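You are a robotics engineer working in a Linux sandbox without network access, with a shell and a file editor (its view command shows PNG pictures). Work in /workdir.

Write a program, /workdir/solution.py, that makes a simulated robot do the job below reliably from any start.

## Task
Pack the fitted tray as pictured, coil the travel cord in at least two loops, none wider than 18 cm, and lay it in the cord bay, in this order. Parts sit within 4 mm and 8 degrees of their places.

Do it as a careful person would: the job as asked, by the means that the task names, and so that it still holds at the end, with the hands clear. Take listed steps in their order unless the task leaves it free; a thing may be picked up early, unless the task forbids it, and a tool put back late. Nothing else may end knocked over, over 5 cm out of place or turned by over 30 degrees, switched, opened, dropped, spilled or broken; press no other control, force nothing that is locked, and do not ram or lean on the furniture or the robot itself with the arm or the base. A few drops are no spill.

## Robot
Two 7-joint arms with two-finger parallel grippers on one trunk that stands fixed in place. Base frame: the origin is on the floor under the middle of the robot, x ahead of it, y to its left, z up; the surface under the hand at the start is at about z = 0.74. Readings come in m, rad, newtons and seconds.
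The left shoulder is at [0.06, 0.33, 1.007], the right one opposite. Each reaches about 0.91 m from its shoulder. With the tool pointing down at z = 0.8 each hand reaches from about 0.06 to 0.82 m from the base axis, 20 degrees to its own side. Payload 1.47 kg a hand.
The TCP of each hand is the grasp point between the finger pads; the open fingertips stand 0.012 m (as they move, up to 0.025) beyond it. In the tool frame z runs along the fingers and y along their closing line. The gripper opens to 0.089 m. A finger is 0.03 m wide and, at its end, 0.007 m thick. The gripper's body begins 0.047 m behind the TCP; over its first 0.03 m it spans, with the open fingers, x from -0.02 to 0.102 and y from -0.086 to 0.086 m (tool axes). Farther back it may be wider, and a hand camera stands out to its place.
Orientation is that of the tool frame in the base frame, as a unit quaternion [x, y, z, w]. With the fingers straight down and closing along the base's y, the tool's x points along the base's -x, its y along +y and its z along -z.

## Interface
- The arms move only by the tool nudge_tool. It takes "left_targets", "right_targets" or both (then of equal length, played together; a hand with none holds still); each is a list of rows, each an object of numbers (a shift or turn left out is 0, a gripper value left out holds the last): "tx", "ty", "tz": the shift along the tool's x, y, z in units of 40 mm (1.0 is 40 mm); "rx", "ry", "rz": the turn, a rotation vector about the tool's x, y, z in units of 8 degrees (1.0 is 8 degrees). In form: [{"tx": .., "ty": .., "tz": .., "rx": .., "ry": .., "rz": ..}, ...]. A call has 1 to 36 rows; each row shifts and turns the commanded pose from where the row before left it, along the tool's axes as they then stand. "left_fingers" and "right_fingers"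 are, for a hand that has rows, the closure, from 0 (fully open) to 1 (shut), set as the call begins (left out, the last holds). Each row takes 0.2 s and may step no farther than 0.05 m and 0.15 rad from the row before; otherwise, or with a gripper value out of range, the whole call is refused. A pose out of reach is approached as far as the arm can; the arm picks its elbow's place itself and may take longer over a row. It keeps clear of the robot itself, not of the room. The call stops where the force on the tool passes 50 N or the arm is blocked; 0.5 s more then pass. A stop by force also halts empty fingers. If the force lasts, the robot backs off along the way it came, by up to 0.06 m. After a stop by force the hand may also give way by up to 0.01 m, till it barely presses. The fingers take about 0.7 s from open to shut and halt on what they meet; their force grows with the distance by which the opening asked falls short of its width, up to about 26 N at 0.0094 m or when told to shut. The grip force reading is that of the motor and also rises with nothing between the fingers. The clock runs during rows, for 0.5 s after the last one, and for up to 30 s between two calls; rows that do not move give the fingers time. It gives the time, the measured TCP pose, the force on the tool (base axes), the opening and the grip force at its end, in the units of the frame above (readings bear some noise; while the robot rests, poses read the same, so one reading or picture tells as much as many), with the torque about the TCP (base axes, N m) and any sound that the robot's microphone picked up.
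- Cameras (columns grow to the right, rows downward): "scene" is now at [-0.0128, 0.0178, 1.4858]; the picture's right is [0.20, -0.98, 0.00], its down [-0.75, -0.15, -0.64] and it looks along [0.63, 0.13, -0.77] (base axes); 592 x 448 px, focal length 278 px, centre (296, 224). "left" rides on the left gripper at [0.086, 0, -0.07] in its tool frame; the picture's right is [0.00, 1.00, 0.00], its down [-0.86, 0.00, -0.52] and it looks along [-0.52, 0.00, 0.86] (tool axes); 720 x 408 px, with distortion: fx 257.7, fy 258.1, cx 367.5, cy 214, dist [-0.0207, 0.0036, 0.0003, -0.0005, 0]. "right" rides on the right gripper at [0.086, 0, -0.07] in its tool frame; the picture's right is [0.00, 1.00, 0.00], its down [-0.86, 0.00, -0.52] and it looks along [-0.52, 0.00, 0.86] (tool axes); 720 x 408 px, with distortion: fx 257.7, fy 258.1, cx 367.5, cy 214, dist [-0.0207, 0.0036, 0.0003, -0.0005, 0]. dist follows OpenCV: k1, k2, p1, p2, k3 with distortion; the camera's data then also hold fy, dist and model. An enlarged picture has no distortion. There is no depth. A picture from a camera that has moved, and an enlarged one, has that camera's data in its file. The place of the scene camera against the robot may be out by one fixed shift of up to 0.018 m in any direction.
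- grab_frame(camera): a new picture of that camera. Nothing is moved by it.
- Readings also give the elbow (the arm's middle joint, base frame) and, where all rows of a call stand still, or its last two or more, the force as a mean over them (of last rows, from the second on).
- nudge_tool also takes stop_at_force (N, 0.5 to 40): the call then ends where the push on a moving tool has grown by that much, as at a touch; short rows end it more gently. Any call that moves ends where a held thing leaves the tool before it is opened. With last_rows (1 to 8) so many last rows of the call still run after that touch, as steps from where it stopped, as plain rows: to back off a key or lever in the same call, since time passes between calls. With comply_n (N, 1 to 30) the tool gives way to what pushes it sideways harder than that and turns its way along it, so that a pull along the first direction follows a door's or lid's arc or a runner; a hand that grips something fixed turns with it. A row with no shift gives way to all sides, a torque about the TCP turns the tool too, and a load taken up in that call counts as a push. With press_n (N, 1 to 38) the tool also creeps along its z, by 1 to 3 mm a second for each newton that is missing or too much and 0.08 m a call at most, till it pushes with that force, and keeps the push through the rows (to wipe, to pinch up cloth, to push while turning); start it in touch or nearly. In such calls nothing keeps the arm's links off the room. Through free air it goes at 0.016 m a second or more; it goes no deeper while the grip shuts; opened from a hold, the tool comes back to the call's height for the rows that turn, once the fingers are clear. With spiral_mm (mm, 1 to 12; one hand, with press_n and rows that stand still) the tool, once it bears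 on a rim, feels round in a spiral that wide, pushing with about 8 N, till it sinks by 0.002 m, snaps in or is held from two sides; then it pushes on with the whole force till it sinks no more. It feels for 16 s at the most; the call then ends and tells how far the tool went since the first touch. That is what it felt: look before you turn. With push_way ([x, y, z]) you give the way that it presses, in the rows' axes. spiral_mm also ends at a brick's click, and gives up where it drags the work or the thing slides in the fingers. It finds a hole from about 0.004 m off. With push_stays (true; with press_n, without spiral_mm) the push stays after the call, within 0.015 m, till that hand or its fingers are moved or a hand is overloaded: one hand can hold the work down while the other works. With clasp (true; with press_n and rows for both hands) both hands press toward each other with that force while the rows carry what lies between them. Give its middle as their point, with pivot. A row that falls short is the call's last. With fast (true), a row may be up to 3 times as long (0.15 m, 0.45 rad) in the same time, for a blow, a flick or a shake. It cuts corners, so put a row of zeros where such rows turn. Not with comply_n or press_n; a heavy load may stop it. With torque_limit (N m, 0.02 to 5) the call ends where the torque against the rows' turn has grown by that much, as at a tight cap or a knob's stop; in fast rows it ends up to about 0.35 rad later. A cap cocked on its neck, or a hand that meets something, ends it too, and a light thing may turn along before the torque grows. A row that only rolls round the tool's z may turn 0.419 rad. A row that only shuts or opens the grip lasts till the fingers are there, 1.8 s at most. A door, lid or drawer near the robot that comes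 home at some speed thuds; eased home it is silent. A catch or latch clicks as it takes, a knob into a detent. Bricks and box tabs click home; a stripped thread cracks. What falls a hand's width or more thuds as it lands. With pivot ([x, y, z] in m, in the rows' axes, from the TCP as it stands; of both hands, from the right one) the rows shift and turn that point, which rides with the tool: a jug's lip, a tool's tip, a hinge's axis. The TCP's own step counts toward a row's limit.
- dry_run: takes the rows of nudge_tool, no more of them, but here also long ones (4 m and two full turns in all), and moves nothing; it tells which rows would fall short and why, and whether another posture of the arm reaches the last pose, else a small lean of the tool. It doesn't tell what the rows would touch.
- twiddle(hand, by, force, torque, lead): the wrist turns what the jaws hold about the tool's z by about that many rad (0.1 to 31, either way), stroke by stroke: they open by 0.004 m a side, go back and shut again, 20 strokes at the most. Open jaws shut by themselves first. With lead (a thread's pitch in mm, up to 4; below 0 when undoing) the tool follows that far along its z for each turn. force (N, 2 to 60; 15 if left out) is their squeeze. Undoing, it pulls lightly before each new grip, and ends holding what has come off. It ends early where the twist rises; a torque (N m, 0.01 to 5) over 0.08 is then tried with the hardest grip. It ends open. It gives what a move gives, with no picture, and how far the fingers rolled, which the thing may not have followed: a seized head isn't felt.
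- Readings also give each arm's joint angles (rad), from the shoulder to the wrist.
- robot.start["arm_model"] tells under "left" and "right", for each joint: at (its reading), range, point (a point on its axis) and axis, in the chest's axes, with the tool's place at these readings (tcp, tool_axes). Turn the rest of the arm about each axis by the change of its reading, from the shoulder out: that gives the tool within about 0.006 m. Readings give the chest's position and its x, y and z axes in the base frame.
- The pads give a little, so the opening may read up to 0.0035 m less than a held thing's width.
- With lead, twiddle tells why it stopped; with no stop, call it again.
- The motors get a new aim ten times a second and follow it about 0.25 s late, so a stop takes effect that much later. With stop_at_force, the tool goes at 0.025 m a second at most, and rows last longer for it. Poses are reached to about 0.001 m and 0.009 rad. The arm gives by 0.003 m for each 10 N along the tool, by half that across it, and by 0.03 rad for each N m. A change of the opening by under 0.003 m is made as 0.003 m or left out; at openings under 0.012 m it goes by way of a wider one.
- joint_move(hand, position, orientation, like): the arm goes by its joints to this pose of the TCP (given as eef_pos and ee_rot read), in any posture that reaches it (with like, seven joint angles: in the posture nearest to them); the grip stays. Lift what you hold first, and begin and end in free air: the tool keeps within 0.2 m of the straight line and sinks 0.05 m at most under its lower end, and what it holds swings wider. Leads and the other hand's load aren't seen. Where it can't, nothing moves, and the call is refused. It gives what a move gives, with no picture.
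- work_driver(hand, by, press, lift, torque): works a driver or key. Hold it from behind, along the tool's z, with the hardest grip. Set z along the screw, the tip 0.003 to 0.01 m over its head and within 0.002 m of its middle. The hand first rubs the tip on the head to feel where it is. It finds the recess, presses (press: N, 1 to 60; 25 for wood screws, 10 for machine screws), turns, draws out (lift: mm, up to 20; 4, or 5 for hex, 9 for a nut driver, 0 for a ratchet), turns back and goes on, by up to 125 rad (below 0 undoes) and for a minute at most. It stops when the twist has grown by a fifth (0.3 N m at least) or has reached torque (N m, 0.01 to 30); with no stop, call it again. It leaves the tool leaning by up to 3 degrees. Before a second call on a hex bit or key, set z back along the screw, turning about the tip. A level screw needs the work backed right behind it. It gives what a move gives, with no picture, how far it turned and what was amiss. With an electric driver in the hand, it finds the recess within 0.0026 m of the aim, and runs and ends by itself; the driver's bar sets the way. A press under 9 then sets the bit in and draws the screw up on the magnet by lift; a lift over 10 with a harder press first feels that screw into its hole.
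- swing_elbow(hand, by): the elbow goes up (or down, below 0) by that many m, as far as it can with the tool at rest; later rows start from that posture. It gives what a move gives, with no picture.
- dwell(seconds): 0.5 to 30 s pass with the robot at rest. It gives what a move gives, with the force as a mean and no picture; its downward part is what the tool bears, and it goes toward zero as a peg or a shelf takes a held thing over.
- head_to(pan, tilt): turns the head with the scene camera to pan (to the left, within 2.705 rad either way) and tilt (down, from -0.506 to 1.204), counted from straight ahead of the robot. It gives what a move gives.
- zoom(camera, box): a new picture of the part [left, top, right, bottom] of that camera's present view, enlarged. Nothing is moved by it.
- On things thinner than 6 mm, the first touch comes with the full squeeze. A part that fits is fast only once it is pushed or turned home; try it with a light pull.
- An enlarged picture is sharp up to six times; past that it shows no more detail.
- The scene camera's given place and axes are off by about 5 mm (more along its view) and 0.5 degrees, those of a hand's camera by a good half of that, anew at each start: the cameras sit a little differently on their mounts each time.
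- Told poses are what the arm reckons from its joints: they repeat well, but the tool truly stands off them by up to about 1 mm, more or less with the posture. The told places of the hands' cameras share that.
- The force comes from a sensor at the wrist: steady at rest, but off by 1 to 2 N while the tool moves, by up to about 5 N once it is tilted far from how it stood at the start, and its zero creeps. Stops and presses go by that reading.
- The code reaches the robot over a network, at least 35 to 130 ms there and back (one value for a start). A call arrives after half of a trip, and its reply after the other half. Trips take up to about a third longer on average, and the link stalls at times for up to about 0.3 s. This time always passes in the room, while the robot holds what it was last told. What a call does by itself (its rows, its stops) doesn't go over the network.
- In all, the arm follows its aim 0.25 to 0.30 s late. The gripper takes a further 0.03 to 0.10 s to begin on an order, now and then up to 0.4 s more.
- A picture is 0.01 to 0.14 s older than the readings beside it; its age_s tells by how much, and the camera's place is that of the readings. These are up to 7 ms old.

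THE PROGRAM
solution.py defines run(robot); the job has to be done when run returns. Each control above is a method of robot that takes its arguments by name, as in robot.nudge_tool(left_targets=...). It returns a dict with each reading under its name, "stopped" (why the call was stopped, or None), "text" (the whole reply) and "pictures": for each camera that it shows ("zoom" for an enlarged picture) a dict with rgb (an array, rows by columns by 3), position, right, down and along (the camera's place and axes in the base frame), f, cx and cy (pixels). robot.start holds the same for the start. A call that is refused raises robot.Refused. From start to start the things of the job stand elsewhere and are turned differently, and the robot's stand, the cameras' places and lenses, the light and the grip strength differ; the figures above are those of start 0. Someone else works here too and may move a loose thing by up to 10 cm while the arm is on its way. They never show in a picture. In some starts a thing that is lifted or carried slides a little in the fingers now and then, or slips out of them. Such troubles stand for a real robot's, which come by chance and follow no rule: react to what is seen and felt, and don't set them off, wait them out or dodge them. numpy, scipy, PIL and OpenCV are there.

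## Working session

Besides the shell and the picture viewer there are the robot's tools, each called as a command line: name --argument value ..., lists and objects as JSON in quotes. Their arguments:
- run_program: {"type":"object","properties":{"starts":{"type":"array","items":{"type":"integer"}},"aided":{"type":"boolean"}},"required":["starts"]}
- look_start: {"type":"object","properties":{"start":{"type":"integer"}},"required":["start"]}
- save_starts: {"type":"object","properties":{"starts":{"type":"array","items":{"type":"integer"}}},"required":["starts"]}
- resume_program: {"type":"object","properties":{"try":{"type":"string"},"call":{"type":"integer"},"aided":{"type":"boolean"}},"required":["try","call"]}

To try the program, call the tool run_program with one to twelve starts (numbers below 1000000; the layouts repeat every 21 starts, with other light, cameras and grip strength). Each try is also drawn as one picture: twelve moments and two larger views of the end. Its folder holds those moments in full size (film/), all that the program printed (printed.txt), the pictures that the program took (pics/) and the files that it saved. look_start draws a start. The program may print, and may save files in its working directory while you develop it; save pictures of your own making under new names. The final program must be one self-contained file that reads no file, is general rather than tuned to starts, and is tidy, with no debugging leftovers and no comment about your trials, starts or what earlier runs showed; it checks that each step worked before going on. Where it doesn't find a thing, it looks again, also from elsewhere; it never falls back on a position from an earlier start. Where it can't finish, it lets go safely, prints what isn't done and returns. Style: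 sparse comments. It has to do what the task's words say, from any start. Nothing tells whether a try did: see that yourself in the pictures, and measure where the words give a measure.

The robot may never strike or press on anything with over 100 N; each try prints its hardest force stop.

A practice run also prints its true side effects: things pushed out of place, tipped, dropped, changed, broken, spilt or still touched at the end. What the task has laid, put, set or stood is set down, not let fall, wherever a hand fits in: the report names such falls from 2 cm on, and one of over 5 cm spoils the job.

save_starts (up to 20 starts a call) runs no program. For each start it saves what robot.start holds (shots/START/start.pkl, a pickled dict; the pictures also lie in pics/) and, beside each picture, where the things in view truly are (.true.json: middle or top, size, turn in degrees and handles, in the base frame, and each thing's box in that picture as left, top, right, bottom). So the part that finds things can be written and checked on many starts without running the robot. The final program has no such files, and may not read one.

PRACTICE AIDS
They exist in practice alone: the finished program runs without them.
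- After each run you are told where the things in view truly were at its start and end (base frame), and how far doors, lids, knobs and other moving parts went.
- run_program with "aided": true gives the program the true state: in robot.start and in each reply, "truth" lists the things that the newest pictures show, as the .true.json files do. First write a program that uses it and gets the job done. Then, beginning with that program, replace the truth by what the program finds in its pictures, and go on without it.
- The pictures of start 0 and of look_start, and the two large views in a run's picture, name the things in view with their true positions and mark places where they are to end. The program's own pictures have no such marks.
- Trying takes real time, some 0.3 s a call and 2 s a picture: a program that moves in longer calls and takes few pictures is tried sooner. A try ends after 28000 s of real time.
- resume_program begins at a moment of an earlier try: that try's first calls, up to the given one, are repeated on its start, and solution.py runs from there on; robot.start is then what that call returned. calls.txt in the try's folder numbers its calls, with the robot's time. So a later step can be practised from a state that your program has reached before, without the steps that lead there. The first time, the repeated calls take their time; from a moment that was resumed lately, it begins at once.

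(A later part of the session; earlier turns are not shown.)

View /tmp/a.png

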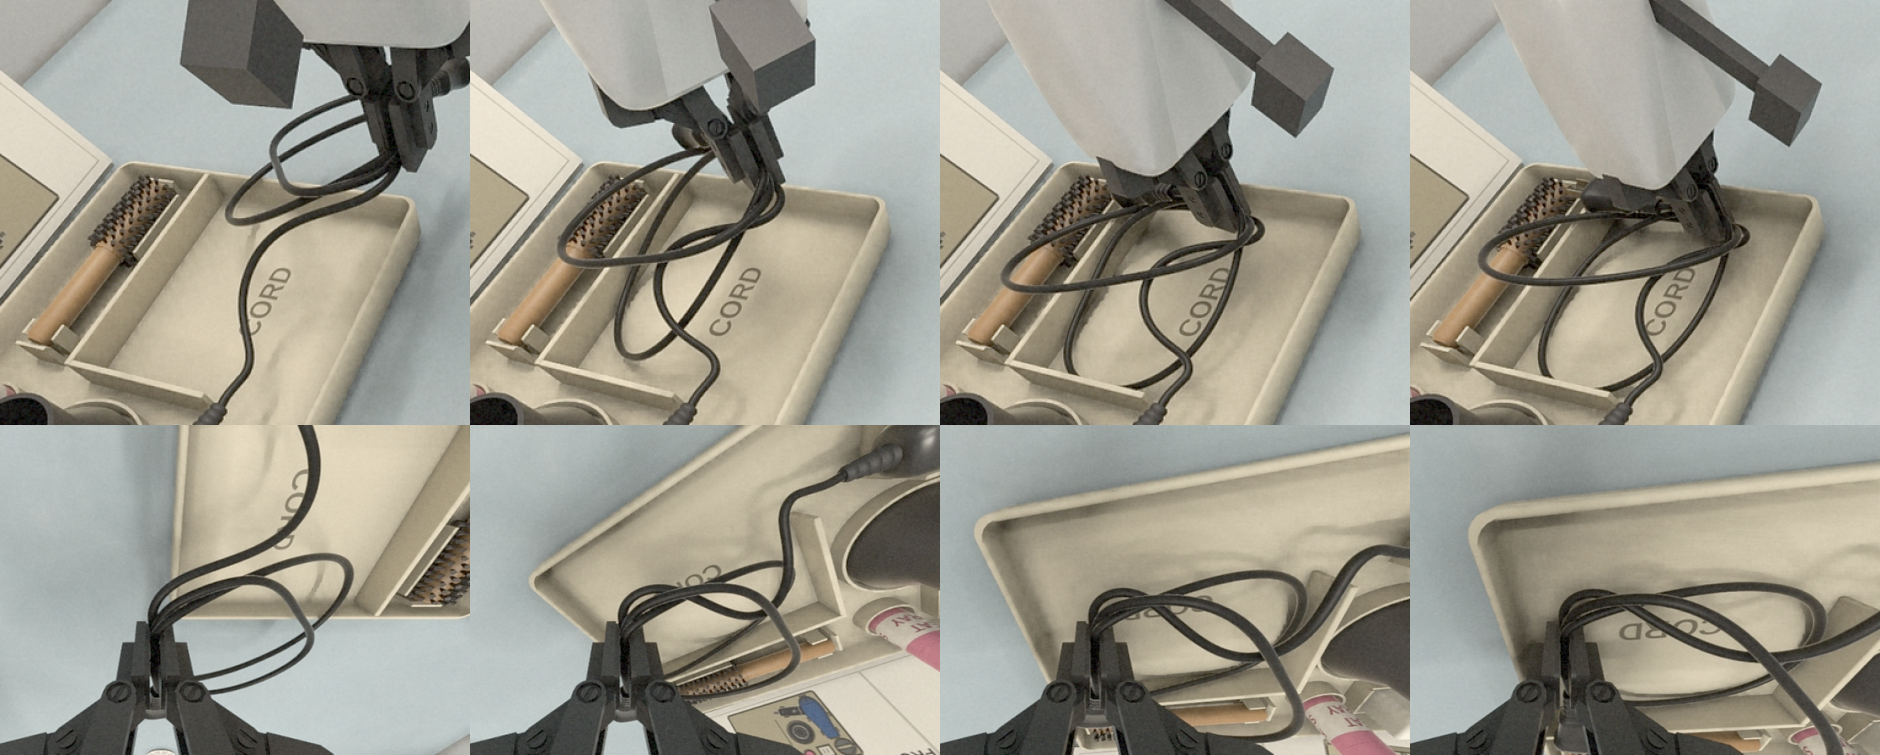

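```bash
cd /workdir; ls; ls dev dev/src; wc -l dev/src/*
```

```text
MUJOCO_LOG.TXT
__pycache__
dev
pics
runs
shots
solution.py
start0
tab.py
dev:
P1.pkl
P2cam.pkl
P2tcp.pkl
P3avgavg.pkl
P3camcam.pkl
P3camtcp.pkl
P3tcpcam.pkl
P3tcptcp.pkl
base.py
cal2.py
cal3.py
cal4.py
cma.py
cord0.npy
cordlen.py
ctx018.py
ctx_027_start2.py
ctx_027_start3.py
ctx_027_start5.py
ctx_027_start7.py
cv.py
cw.py
data.py
e_c1.py
e_c2.py
e_c3.py
e_d1.py
e_d2.py
e_d3.py
e_flip.py
e_p1.py
e_p2.py
e_p3.py
e_p4.py
e_pack.py
e_rel.py
e_survey.py
e_win.py
exp.py
fit.py
fit3.npy
h1.py
h2.py
h3.py
h3_best.txt
h3v.py
h4.py
k1.py
k1_a1.npy
k1v.py
kin.py
l1.py
layouts.py
lib.py
m1.py
m2.py
m2_high1.npy
m3.py
m4.py
m5.py
m5_a.npy
mk.sh
mkctx.py
mont.py
opt_A.npy
opt_B.npy
p2.py
p2_0.58.npy
p2view.py
p3.py
parts1.py
parts2.py
pq.py
pv.py
r1.py
r2.npy
r2.py
rect.py
rod.py
rod2.py
rodcal.py
rodfit.npy
rodview.py
seq.py
seqview.py
shape.py
shim.py
slides.py
src
t_carve.py
t_col.py
t_cr.py
t_find.py
t_flip.py
t_ik.py
t_plan.py
t_spot.py
t_sw.py
t_tr.py
t_wf.py
tray1.py
tray2.py
tray3.py
w3.py
wind.py
wind2.py
x_cord.py

dev/src:
00_head.py
10_arm.py
20_view.py
30_fit.py
35_tray.py
40_parts.py
45_find.py
50_room.py
55_move.py
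57_look.py
58_pack.py
60_trace.py
62_coil.py
   62 dev/src/00_head.py
  150 dev/src/10_arm.py
   81 dev/src/20_view.py
   43 dev/src/30_fit.py
  112 dev/src/35_tray.py
  103 dev/src/40_parts.py
  136 dev/src/45_find.py
  115 dev/src/50_room.py
   86 dev/src/55_move.py
  135 dev/src/57_look.py
  251 dev/src/58_pack.py
   60 dev/src/60_trace.py
  191 dev/src/62_coil.py
 1525 total
```

```bash
cd /workdir; cat dev/src/00_head.py dev/src/10_arm.py dev/src/20_view.py
```

```text
"""Pack the fitted tray as its leaflet shows, then coil the travel cord into the cord bay."""
import collections
import itertools

import cv2
import numpy as np
from scipy.ndimage import gaussian_filter1d, maximum_filter1d
from scipy.optimize import least_squares
from scipy.spatial import cKDTree
from scipy.spatial.transform import Rotation as Rot

TABLE = 0.74
FLOOR = TABLE + 0.005
RIM = TABLE + 0.0288
UP = np.array([0.0, 0.0, 1.0])
FULL_GAP = 0.0889


class Trouble(Exception):
    """A step did not work out and may be tried again."""


def vec(*values):
    return np.array(values, float)


def unit(v):
    return v / (np.linalg.norm(v, axis=-1, keepdims=True) + 1e-12)


def turn(rotvec):
    return Rot.from_rotvec(rotvec).as_matrix()


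def yawed(angle):
    return turn(np.multiply.outer(angle, UP))


def rotvec(R):
    return Rot.from_matrix(R).as_rotvec()


def heading(v):
    return np.arctan2(v[..., 1], v[..., 0])


def wrap(angle, period=2 * np.pi):
    return (angle + period / 2) % period - period / 2


def resample(line, step):
    """Evenly spaced points along a line of points."""
    length = np.r_[0, np.linalg.norm(np.diff(line[:, :3], axis=0), axis=1).cumsum()]
    s = np.linspace(0, length[-1], int(length[-1] / step) + 2)
    return np.array([np.interp(s, length, column) for column in line.T]).T


def aim(yaw=0.0, pitch=0.0, roll=0.0):
    """Fingers down, tipped toward the heading yaw by pitch; at roll 0 the camera leads."""
    return Rot.from_euler("ZYZ", [yaw, -pitch, roll]).as_matrix() @ np.diag([1.0, -1.0, -1.0])


# ---------------------------------------------------------------- arms

def tip_depth(gap):
    """How far the fingertips stand beyond the TCP at this opening."""
    return np.sqrt(0.055 ** 2 - (gap / 2 - 0.009) ** 2) - 0.03004


class Chain:
    """Kinematics of one arm, for many postures at once."""

    def __init__(self, start, side):
        model = start["arm_model"][side]
        origin, axes = np.array(start["chest position"]), np.array(start["chest axes"])
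        self.at = np.array(model["at"])
        self.low, self.high = np.array(model["range"]).T
        self.points = origin + np.array(model["point"]) @ axes
        self.axes = unit(np.array(model["axis"]) @ axes)
        self.tcp = origin + np.array(model["tcp"]) @ axes
        self.tool = turn(rotvec((np.array(model["tool_axes"]) @ axes).T))
        self.cross = np.array([np.cross(np.eye(3), a) for a in self.axes])
        self.shoulder = self.points[0]

    def forward(self, q):
        q = np.atleast_2d(q)
        R, t = np.tile(np.eye(3), (len(q), 1, 1)), np.zeros((len(q), 3))
        points, axes = np.zeros((2, len(q), 7, 3))
        for i, K in enumerate(self.cross):
            points[:, i], axes[:, i] = R @ self.points[i] + t, R @ self.axes[i]
            d = (q[:, i] - self.at[i])[:, None, None]
            R = R @ (np.eye(3) + np.sin(d) * K + (1 - np.cos(d)) * (K @ K))
            t = points[:, i] - R @ self.points[i]
        return R @ self.tcp + t, R @ self.tool, points, axes

    def near_enough(self, p, R):
        """A quick test that leaves out poses far beyond the arm's reach."""
        return np.linalg.norm(p - 0.247 * R[:, :, 2] - self.shoulder, axis=1) < 0.73

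    def inverse(self, p, R, q=None, steps=40, swivel=0.0):
        """Joint angles with the elbow high, and how far they miss the pose."""
        p, R = np.atleast_2d(p), np.reshape(R, (-1, 3, 3))
        if q is None:
            q = np.tile([0, 0.3, 0, 1.5, 0, 1.3, 0], (len(p), 1))
            q[:, 0] = np.sign(self.axes[0, 2]) * heading(p - self.shoulder)
            _, Q, _, axes = self.forward(q)
            Q = turn(np.cross(Q[:, :, 2], R[:, :, 2])) @ Q
            sine = (np.cross(Q[:, :, 0], R[:, :, 0]) * R[:, :, 2]).sum(1) * (axes[:, 6, 2] * -1).round()
            q[:, 6] = np.arctan2(sine, (Q[:, :, 0] * R[:, :, 0]).sum(1))
        q = np.array(np.broadcast_to(q, (len(p), 7)))
        for i in range(steps):
            t, Q, points, axes = self.forward(q)
            miss = np.c_[p - t, 0.3 * rotvec(R @ Q.transpose(0, 2, 1))]
            Jt = np.concatenate([np.cross(axes, t[:, None] - points), 0.3 * axes], 2)
            J = Jt.transpose(0, 2, 1)
            wish = np.zeros_like(q)
            wish[:, 2] = 0.3 * (swivel - q[:, 2]) * (i < steps - 8)
            rest = miss[..., None] - J @ wish[..., None]
            step = wish + (Jt @ np.linalg.solve(J @ Jt + 4e-4 * np.eye(6), rest))[..., 0]
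            step *= np.minimum(1, 0.4 / (np.abs(step).max(1, keepdims=True) + 1e-9))
            q = np.clip(q + step, self.low + 0.05, self.high - 0.05)
        return q, np.linalg.norm(miss, axis=1)


class Link:
    """The robot together with its newest readings."""

    def __init__(self, robot):
        self.robot, self.reading = robot, dict(robot.start)

    def call(self, control, **arguments):
        try:
            reply = getattr(self.robot, control)(**arguments)
        except self.robot.Refused as refusal:
            raise Trouble(f"{control} was refused: {refusal}") from None
        self.reading.update(reply)
        return reply


class Hand:
    def __init__(self, link, side):
        self.link, self.side = link, side
        self.chain = Chain(link.reading, side)
        self.mount, self.tint = np.zeros(6), None

    def read(self, name):
        return np.array(self.link.reading[f"{self.side}_{name}"], float)

    @property
    def p(self):
        return self.read("eef_pos")

    @property
    def R(self):
        return Rot.from_quat(self.read("ee_rot")).as_matrix()

    @property
    def gap(self):
        return float(self.read("finger_gap"))

    def rows(self, poses, step=0.035):
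        p, R, rows = self.p, self.R, []
        for q, Q in poses:
            spin = rotvec(R.T @ Q)
            n = max(1, int(np.ceil(max(np.linalg.norm(q - p) / step, np.linalg.norm(spin) / 0.135))))
            for i in range(n):
                values = np.r_[(q - p) @ R @ turn(spin * i / n) / 0.04, np.degrees(spin) / 8] / n
                rows.append(dict(zip(("tx", "ty", "tz", "rx", "ry", "rz"), values.tolist())))
            p, R = q, Q
        return rows

    def follow(self, poses, step=0.035, **options):
        """Move through the poses; gives the reason if the move was stopped."""
        rows = self.rows(poses, step)
        for i in range(0, len(rows), 36):
            reply = self.link.call("nudge_tool", **{f"{self.side}_targets": rows[i:i + 36]}, **options)
            if reply["stopped"]:
                return reply["stopped"]
        return None

    def move(self, p, R=None, step=0.035, **options):
        return self.follow([(np.array(p, float), self.R if R is None else R)], step, **options)

    def jump(self, p, R, like=None):
        """Go to a pose in free air by the joints."""
        if like is None:
            q, miss = self.chain.inverse(p, R)
            if miss[0] > 0.002:
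                raise Trouble("a pose is out of reach")
            like = q[0]
        reply = self.link.call("joint_move", hand=self.side, position=np.array(p, float).tolist(),
                               orientation=Rot.from_matrix(R).as_quat().tolist(), like=like.tolist())
        if reply["stopped"]:
            raise Trouble(f"the {self.side} arm was stopped: {reply['stopped']}")

    def fingers(self, gap):
        closure = float(np.clip(1 - gap / FULL_GAP, 0, 1))
        self.link.call("nudge_tool", **{f"{self.side}_targets": [{}], f"{self.side}_fingers": closure})
        return self.gap

    def look(self, point=None, size=0.1):
        """An undistorted picture: the whole view, or enlarged round a point."""
        box = [0, 0, 720, 408]
        if point is not None:
            c = ((point - self.p) @ self.R - CAMERA_AT) @ CAMERA_AXES
            half = np.clip(129 * size / c[2], 34, 204) * vec(720 / 408, 1)
            middle = np.clip(vec(367, 214) + 258 * c[:2] / c[2], half, vec(720, 408) - half)
            box = np.r_[middle - half, middle + half].round().astype(int).tolist()
        picture = self.link.call("zoom", camera=self.side, box=box)["pictures"]["zoom"]
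        return View(picture, self.p, self.gap, self.mount, self.tint)


# ---------------------------------------------------------------- pictures

CAMERA_AT = vec(0.086, 0, -0.07)
CAMERA_AXES = turn(rotvec(np.array([[0, 1, 0], [-0.8565, 0, -0.5161], [-0.5161, 0, 0.8565]]).T))


def box_points(x, y, z):
    return np.array(list(itertools.product(x, y, z)), float)


def gripper_pieces(gap):
    """Convex pieces that cover the gripper, in tool axes."""
    tip, half = tip_depth(gap), gap / 2
    pieces = [box_points((-0.02, 0.03), (-0.06, 0.06), (-0.065, -0.047))]
    for sign in (-1, 1):
        pad = box_points((-0.016, 0.016), (half - 0.001, half + 0.008), (tip - 0.045, tip + 0.001))
        back = box_points((-0.016, 0.016), (half, half + 0.017), (tip - 0.045, tip - 0.02))
        lever = box_points((-0.016, 0.018), (0.005, half * 0.6 + 0.055), (-0.06, -0.05))
        pieces += [np.r_[pad, back] * [1, sign, 1], np.r_[back[::2], lever] * [1, sign, 1]]
    return pieces


class View:
    """A picture of a hand camera with its place; mount is that hand's correction."""

    def __init__(self, picture, tcp, gap, mount, tint=None):
        self.rgb = cv2.GaussianBlur(np.asarray(picture["rgb"], np.float32), (0, 0), 0.7)
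        self.f, self.centre = picture["f"], vec(picture["cx"], picture["cy"]) - 0.5
        self.told = turn(rotvec(np.array([picture["right"], picture["down"], picture["along"]]).T))
        self.tcp, self.gap, self.tool = tcp, gap, self.told @ CAMERA_AXES.T
        self.tint, self.paints = tint, None
        self.place(mount)

    def place(self, mount):
        self.p = self.tcp + self.tool @ CAMERA_AT + self.told @ mount[:3]
        self.axes = self.told @ turn(mount[3:])

    def project(self, X):
        c = (X - self.p) @ self.axes
        return self.centre + self.f * c[..., :2] / np.maximum(c[..., 2:], 1e-3)

    def scale(self, X):
        """Pixels per metre at this point."""
        return self.f / np.linalg.norm(X - self.p)

    def on_plane(self, uv, z):
        ray = np.concatenate([(uv - self.centre) / self.f, np.ones_like(uv[..., :1])], -1) @ self.axes.T
        return self.p + ray * (z - self.p[2]) / np.minimum(ray[..., 2:], -1e-3)

    def cover(self, pieces):
        mask = np.zeros(self.rgb.shape[:2], np.uint8)
        for piece in pieces:
            hull = cv2.convexHull(np.clip(self.project(piece), -2e4, 2e4).astype(np.float32))
            cv2.fillConvexPoly(mask, (hull * 8).round().astype(np.int32), 1, shift=3)
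        return mask > 0

    def gripper(self):
        return self.cover([self.tcp + piece @ self.tool.T for piece in gripper_pieces(self.gap)])


def sample(image, uv, outside=np.nan):
    """Interpolated values of an image at any array of pixel places."""
    flat = np.asarray(uv, np.float32).reshape(-1, 2)
    grid = np.r_[flat, np.zeros((-len(flat) % 1024, 2), np.float32)].reshape(-1, 1024, 2)
    values = cv2.remap(image, grid, None, cv2.INTER_LINEAR, borderMode=cv2.BORDER_CONSTANT,
                       borderValue=(outside,) * 4)
    return values.reshape(-1, *image.shape[2:])[:len(flat)].reshape(*uv.shape[:-1], *image.shape[2:])


def disc(radius):
    return cv2.getStructuringElement(cv2.MORPH_ELLIPSE, (2 * int(round(radius)) + 1,) * 2)


def viewpoint(eye, target, facing=0.0):
    """The tool pose at which its camera looks from eye at target, the picture's top toward facing."""
    along = unit(target - eye)
    right = unit(np.cross(along, yawed(facing)[:, 0] + 0.3 * UP))
    R = np.array([right, np.cross(along, right), along]).T @ CAMERA_AXES.T
    return eye - R @ CAMERA_AT, R
```

```bash
cd /workdir; cat dev/src/62_coil.py; cat dev/src/60_trace.py
```

```text
# ---------------------------------------------------------------- coiling the cord

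# The cord is springy, so no twist may stay in it. Its plug is first led round to lie across it; this ring is
# then pinched shut and turned once more round on its way into the bay, which makes the second loop.
# Keys of a stroke: x, y in the tray's frame, z, the heading of the cord in the grip, and the hand's lean along x and y.
STRETCH = vec((-0.225, -0.66, 1.0, -80), (-0.175, -0.61, 0.90, -60), (-0.005, -0.45, 0.80, 10), (0.055, -0.40, 0.79, 40))
AROUND = vec((0.095, -0.36, 0.80, 60), (0.055, -0.23, 0.82, 130), (-0.065, -0.18, 0.83, 200), (-0.145, -0.22, 0.81, 250),
             (-0.22, -0.225, 0.795, 262), (-0.285, -0.262, 0.785, 262))
RAISED = vec(-0.205, -0.30, 0.88, -85, 0, 0)
UNFLIPPED = vec(-0.105, -0.28, 0.90, 75, 0, 0)
WINDING = vec((0.068, -0.187, 0.893, 100, 0.5, 8.5), (0.038, -0.042, 0.946, 105, 1, 17), (-0.026, 0.012, 0.90, 152, 10, 10.5),
              (-0.177, -0.016, 0.892, 221, 19, 4), (-0.143, -0.002, 0.835, 362, 8, -2.5), (-0.052, -0.151, 0.777, 350, -3.5, -9))
PINCH_AT, TAIL = 0.64, 0.063  # from the dryer to the crossing, and from there to the plug
PLUG_GRIP = TABLE + 0.026
OVER_CORD = [((-0.205, -0.36, 0.38), (-0.205, -0.36), 90), ((-0.005, -0.16, 0.38), (-0.105, -0.13), 90),
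             ((-0.275, -0.16, 0.38), (-0.205, -0.11), 90), ((-0.175, -0.01, 0.38), (-0.175, 0.02), 90)]
Crossing = collections.namedtuple("Crossing", "first tail point heading angle")


def headings(cord):
    return np.degrees(np.unwrap(heading(np.gradient(cord, axis=0))))


def crossing(cord):
    """Where the cord's end lies across it, or None."""
    fine = resample(cord, 0.002)
    s, angle = np.linspace(0, CORD_LENGTH, len(fine)), headings(fine)
    apart = np.linalg.norm(fine[:, None, :2] - fine[:, :2], axis=2)
    apart[(s[:, None] > s - 0.25) | (s < 0.8) | (s[:, None] < 0.35)] = 1
    i, j = np.unravel_index(apart.argmin(), apart.shape)
    between = angle[i] - angle[j] + 360
    if apart[i, j] < 0.004 and 10 < between < 130:
        return Crossing(s[i], CORD_LENGTH - s[j], (fine[i] + fine[j]) / 2, angle[i] - between / 2, between)
    return None


def leaned(hand, p, R):
    """The same attitude, tipped outward as far as the arm needs to reach the point."""
    way, angle = outward(hand, p), np.radians(np.arange(0, 45, 0.5))
    far, high = (p - hand.chain.shoulder) @ way, p[2] - hand.chain.shoulder[2]
    wrist = np.hypot(far - 0.247 * np.sin(angle) - 0.076 * np.cos(angle), high + 0.247 * np.cos(angle) - 0.076 * np.sin(angle))
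    more = angle[(wrist < 0.638).argmax()] - np.arcsin(R[:, 2] @ way)
    return turn(max(more, 0) * np.clip((far - 0.55) / 0.07, 0, 1) * np.cross(way, UP)) @ R


class Coiler(Packer):
    """Coils the cord with the right hand; back tells whether the tool's x points back along the cord."""

    def pose(self, key, back):
        x, y, z, course, lean_x, lean_y = np.r_[key, np.zeros(6 - len(key))]
        p = from_tray(self.room.tray, vec(x, y, z))
        R = yawed(self.room.tray[2]) @ turn(np.radians([lean_y, -lean_x, 0])) @ aim(np.radians(course - 180 * back))
        return p, leaned(self.right, p, R)

    def key(self, point, course):
        return np.r_[to_tray(self.room.tray, point), course - np.degrees(self.room.tray[2])]

    def stroke(self, keys, back):
        keys, poses = [np.r_[key, np.zeros(6 - len(key))] for key in keys], []
        for a, b in zip(keys, keys[1:]):
            n = int(max(np.linalg.norm(b[:3] - a[:3]) / 0.022, abs(b[3] - a[3]) / 7)) + 1
            poses += [self.pose(key, back) for key in np.linspace(a, b, n + 1)[1:]]
        stop = self.right.follow(poses)
        log("stroke", stop, keys[-1][:4], (self.right.p - poses[-1][0]) * 1000, np.degrees(np.linalg.norm(rotvec(self.right.R.T @ poses[-1][1]))).round(1), self.right.read("joint angles").round(2), self.right.gap)  #D
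        return stop

    def line(self, views, length=CORD_LENGTH):
        dryer = self.room.parts["dryer"]
        root = moved(dryer, vec(0.054, 0, 0) + 0.136 * HANDLE_WAY)
        return trace_cord(views, root, dryer[:3, :3] @ HANDLE_WAY, self.room.tray * [1, 1, 0], length)

    def trace(self, stops=OVER_CORD):
        """The cord's line and the plug's pose."""
        self.right.fingers(0)
        views = self.tour(self.right, self.room.tray, stops)
        cord, support = self.line(views)
        plug, score = self.find_plug(views, cord[-1])
        log("trace", support.mean().round(2), support.min().round(2), "end", to_tray(self.room.tray, cord[-1]), headings(cord)[-1].round(), "plug", to_tray(self.room.tray, plug[:3, 3]), np.degrees(heading(plug[:3, 0])).round(), round(score, 2), *[np.array([x]).ravel() for x in crossing(cord) or ()]); np.save(f"trace_{TAG[0]}.npy", cord)  #D
        return cord, plug

    def find_plug(self, views, near):
        spots = near * [1, 1, 0] + box_points(*[np.arange(-0.06, 0.06, 0.004)] * 2, [TABLE])
        spots[self.room.on_tray(spots), 2] = FLOOR
        return find("plug", views, spots)

    def take_plug(self, plug, course, back):
        """Grip the plug, which points about along course; gives the key of the grip."""
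        hand = self.right
        for height in (HOVER, 0):
            course += np.degrees(wrap(heading(plug[:3, 0]) - np.radians(course)))
            key = self.key(vec(*(plug[:3, 3] - 0.006 * plug[:3, 0])[:2], plug[2, 3] + 0.017), course)
            p, R = self.pose(key, back)
            if height:
                self.go(hand, p + height * UP, R)
                hand.fingers(0.05)
                fit, score = best_fit("plug", [plug], [hand.look(plug[:3, 3], 0.16)], vec(0.004, 0.004, 0, 0, 0, 0.1), (5, 3, 2, 1.5))
                log("plug", (fit - plug)[:3, 3] * 1000, round(score, 2))  #D
                if score < 0.25:
                    raise Trouble("the plug has been moved")
                plug = fit
        hand.move(p + 0.025 * UP, R)
        if hand.move(p, R, stop_at_force=6) or not 0.02 < hand.fingers(0) < 0.033:
            self.release(hand, 0.05)
            raise Trouble("the grip on the plug is wrong")
        return key

    def lead(self, plug, course, keys, back):
        """Take the plug through the keys and set it down under the last; gives about where it lies."""
        hand = self.right
        first = self.take_plug(plug, course, back)
        last = vec(*keys[-1][:2], PLUG_GRIP + 0.0005, keys[-1][3])
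        self.stroke([first, first + vec(0, 0, 0.025, 0), *keys, last], back)
        if hand.gap < 0.015:
            hand.move(hand.p + HOVER * UP)
            raise Trouble("the plug slipped out of the fingers")
        for gap in (0.029, 0.033, 0.04, 0.05, 0.065):
            hand.fingers(gap)
        hand.move(hand.p + 0.025 * UP, step=0.004)
        hand.move(hand.p + 0.05 * UP)

    def make_loop(self):
        TAG[0] = "a"  #D
        cord, plug = self.trace()
        self.lead(plug, headings(cord)[-1], STRETCH, False)
        TAG[0] = "b"  #D
        self.right.fingers(0)
        spot = from_tray(self.room.tray, STRETCH[-1, :3])
        plug, score = self.find_plug(self.tour(self.right, spot, ROUND, 0.25), spot)
        log("plug", to_tray(self.room.tray, plug[:3, 3]), np.degrees(heading(plug[:3, 0])).round(), round(score, 2))  #D
        self.lead(plug, STRETCH[-1, 3], AROUND, True)

    def adjust_loop(self):
        """Shift the plug till the crossing is where it should be."""
        for i in range(4):
            TAG[0] = f"c{i}"  #D
            cord, plug = self.trace()
            cross = crossing(cord)
            if cross and abs(cross.first - PINCH_AT) < 0.014 and abs(cross.tail - TAIL) < 0.021:
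                return cross
            course = headings(cord)[-1]
            course += np.degrees(wrap(heading(plug[:3, 0]) - np.radians(course)))
            shift = (cord[round(PINCH_AT / CORD_STEP)] - cord[round((CORD_LENGTH - TAIL) / CORD_STEP)]) * [1, 1, 0]
            log("shift", shift)  #D
            self.lead(plug, course, [self.key(plug[:3, 3] - 0.006 * plug[:3, 0] + shift + 0.035 * UP, course)], True)
        raise Trouble("the cord does not stay in a loop")

    def pinch(self, cross):
        """Grip both strands at the crossing, with the wrist flipped so that it can turn on afterwards."""
        hand, gaps = self.right, (0.072, 0.062, 0.053, 0.044, 0.034, 0.024, 0.014, 0)
        key = self.key(vec(*cross.point[:2], TABLE + tip_depth(gaps[0])), cross.heading)
        p, R = self.pose(key, True)
        q, _ = hand.chain.inverse(p + 0.16 * UP, R @ yawed(np.pi))
        q[0, 4:6] = 2.9, -q[0, 5]
        hand.jump(p + 0.16 * UP, R, hand.chain.inverse(p + 0.16 * UP, R, q, 100, 0.35)[0][0])
        hand.fingers(gaps[0])
        hand.move(p + 0.03 * UP, R)
        hand.look(cross.point, 0.12)  #D
        hand.move(p + 0.008 * UP, R)
        hand.move(p - 0.004 * UP, R, step=0.001, stop_at_force=3)
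        log("touch", (hand.p - p) * 1000)  #D
        ground = hand.p[2] - tip_depth(hand.gap)
        for gap in gaps[1:]:
            hand.move(vec(*p[:2], ground + tip_depth(max(gap, 0.005)) + 0.0002), R, right_fingers=1 - gap / FULL_GAP)
        for _ in range(4):
            hand.fingers(0)
            log("pinch", hand.gap, hand.read("gripper_force"))  #D
            if hand.read("gripper_force") > 20:
                break
            hand.fingers(hand.gap + 0.0032)
        hand.look(cross.point, 0.08)  #D
        key[2] = hand.p[2]
        return key

    def swap_wrist(self, p, R, q):
        """Go over to another posture of the wrist in small steps, the TCP on a straight line."""
        hand = self.right
        start, angles = hand.p, hand.read("joint angles")
        for u in np.linspace(0, 1, 11)[1:]:
            step = angles + u * (q - angles)
            for _ in range(10):
                tcp, tool, points, axes = hand.chain.forward(step)
                step[[0, 1, 3]] += np.linalg.solve(np.cross(axes[0], tcp[0] - points[0])[[0, 1, 3]].T, start + u * (p - start) - tcp[0])
            hand.jump(tcp[0], tool[0], step)

    def wind(self, cross):
        hand = self.right
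        key = self.pinch(cross)
        self.stroke([key, key + vec(0, 0, 0.04, 0), RAISED], True)
        p, R = self.pose(UNFLIPPED, True)
        self.swap_wrist(p, R, hand.chain.inverse(p, R)[0][0])
        self.stroke([UNFLIPPED, *WINDING], True)
# ---------------------------------------------------------------- tracing the cord

CORD_LENGTH = 1.10
CORD_STEP = 0.01


def cord_evidence(view):
    """Per pixel: 1 on thin black lines, about a half where it cannot be told, else 0."""
    grey = view.rgb.mean(2)
    width = view.f * 0.005 / max(view.p[2] - FLOOR, 0.1)
    ground = cv2.morphologyEx(grey, cv2.MORPH_CLOSE, disc(2.2 * width))
    level = np.median(grey)
    black = np.clip((0.72 - grey / level) / 0.36, 0, 1)
    thin = np.clip((0.85 - grey / (ground + 1)) / 0.45, 0, 1)
    evidence = black * np.maximum(thin, 0.45)
    evidence[view.gripper()] = 0.45
    return cv2.GaussianBlur(evidence.astype(np.float32), (0, 0), 0.25 * width)


def trace_cord(views, root, way, tray, length=CORD_LENGTH, beam=250):
    """The cord's middle line from its root on, by a beam search over all views; with its support."""
    maps = [cord_evidence(view) for view in views]
    widths = [view.f * 0.0035 / (view.p[2] - FLOOR) for view in views]
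    bends = np.array(list(itertools.product(np.arange(-4, 5) * 0.09, np.arange(-2, 3) * 0.11)))
    shifts = np.array(list(itertools.product(*[np.arange(-3, 4) * 0.002] * 3)))
    paths = (root + shifts)[:, None]
    angles = np.tile([heading(way), np.arcsin(way[2])], (len(paths), 1))
    last, cost, support = np.zeros((len(paths), 2)), 2e4 * (shifts ** 2).sum(1), np.zeros((len(paths), 0))
    for _ in range(int(round(length / CORD_STEP))):
        a = angles[:, None] + bends
        step = CORD_STEP * np.stack([np.cos(a[..., 0]) * np.cos(a[..., 1]),
                                     np.sin(a[..., 0]) * np.cos(a[..., 1]), np.sin(a[..., 1])], -1)
        ends = paths[:, -1, None] + step
        seen = np.array([sample(m, v.project(np.stack([ends, ends - step / 2])), 0.45).mean(0)
                         for m, v in zip(maps, views)])
        lowest = np.where((np.abs(ends - tray)[..., :2] < [0.125, 0.188]).all(-1), FLOOR, TABLE)
        height = ends[..., 2] - lowest - 0.0025
        prior = (cost[:, None] + 2.0 * (bends ** 2).sum(1) + 2.0 * ((bends - last[:, None]) ** 2).sum(-1)
                 + 0.5 * np.abs(height) + 150 * np.maximum(-0.002 - height, 0))
        picks = np.argsort((prior + 2 * (1 - seen.mean(0))).ravel())[:8 * beam]
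        cells = np.c_[ends.reshape(-1, 3)[picks] / [0.002, 0.002, 0.003], a.reshape(-1, 2)[picks] / 0.15]
        picks = picks[np.sort(np.unique(cells.round() @ 1009.0 ** np.arange(5), return_index=True)[1])]
        i, j = np.unravel_index(picks[:3 * beam], prior.shape)
        seen = seen[:, i, j]
        if paths.shape[1] > 12:
            for k, view in enumerate(views):  # pixels that the path already explains count less
                old, new = view.project(paths[:, :-10]), view.project(ends[i, j])[:, None]
                n = np.arange(len(i))
                near = np.clip(((old[i] - new) ** 2).sum(-1).argmin(1), 1, old.shape[1] - 2)
                along, off = unit(old[i, near + 1] - old[i, near - 1]), new[:, 0] - old[i, near]
                off -= along * np.clip((off * along).sum(1), -2 * widths[k], 2 * widths[k])[:, None]
                seen[k, n] *= np.clip(np.linalg.norm(off, axis=1) / widths[k], 0.5, 1)
        total = prior[i, j] + 2 * (1 - seen.mean(0))
        keep = np.argsort(total)[:beam]
        i, j, cost = i[keep], j[keep], total[keep]
        paths, angles, last = np.concatenate([paths[i], ends[i, j, None]], 1), a[i, j], bends[j]
        support = np.c_[support[i], seen.mean(0)[keep]]
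    return paths[0], support[0]
```

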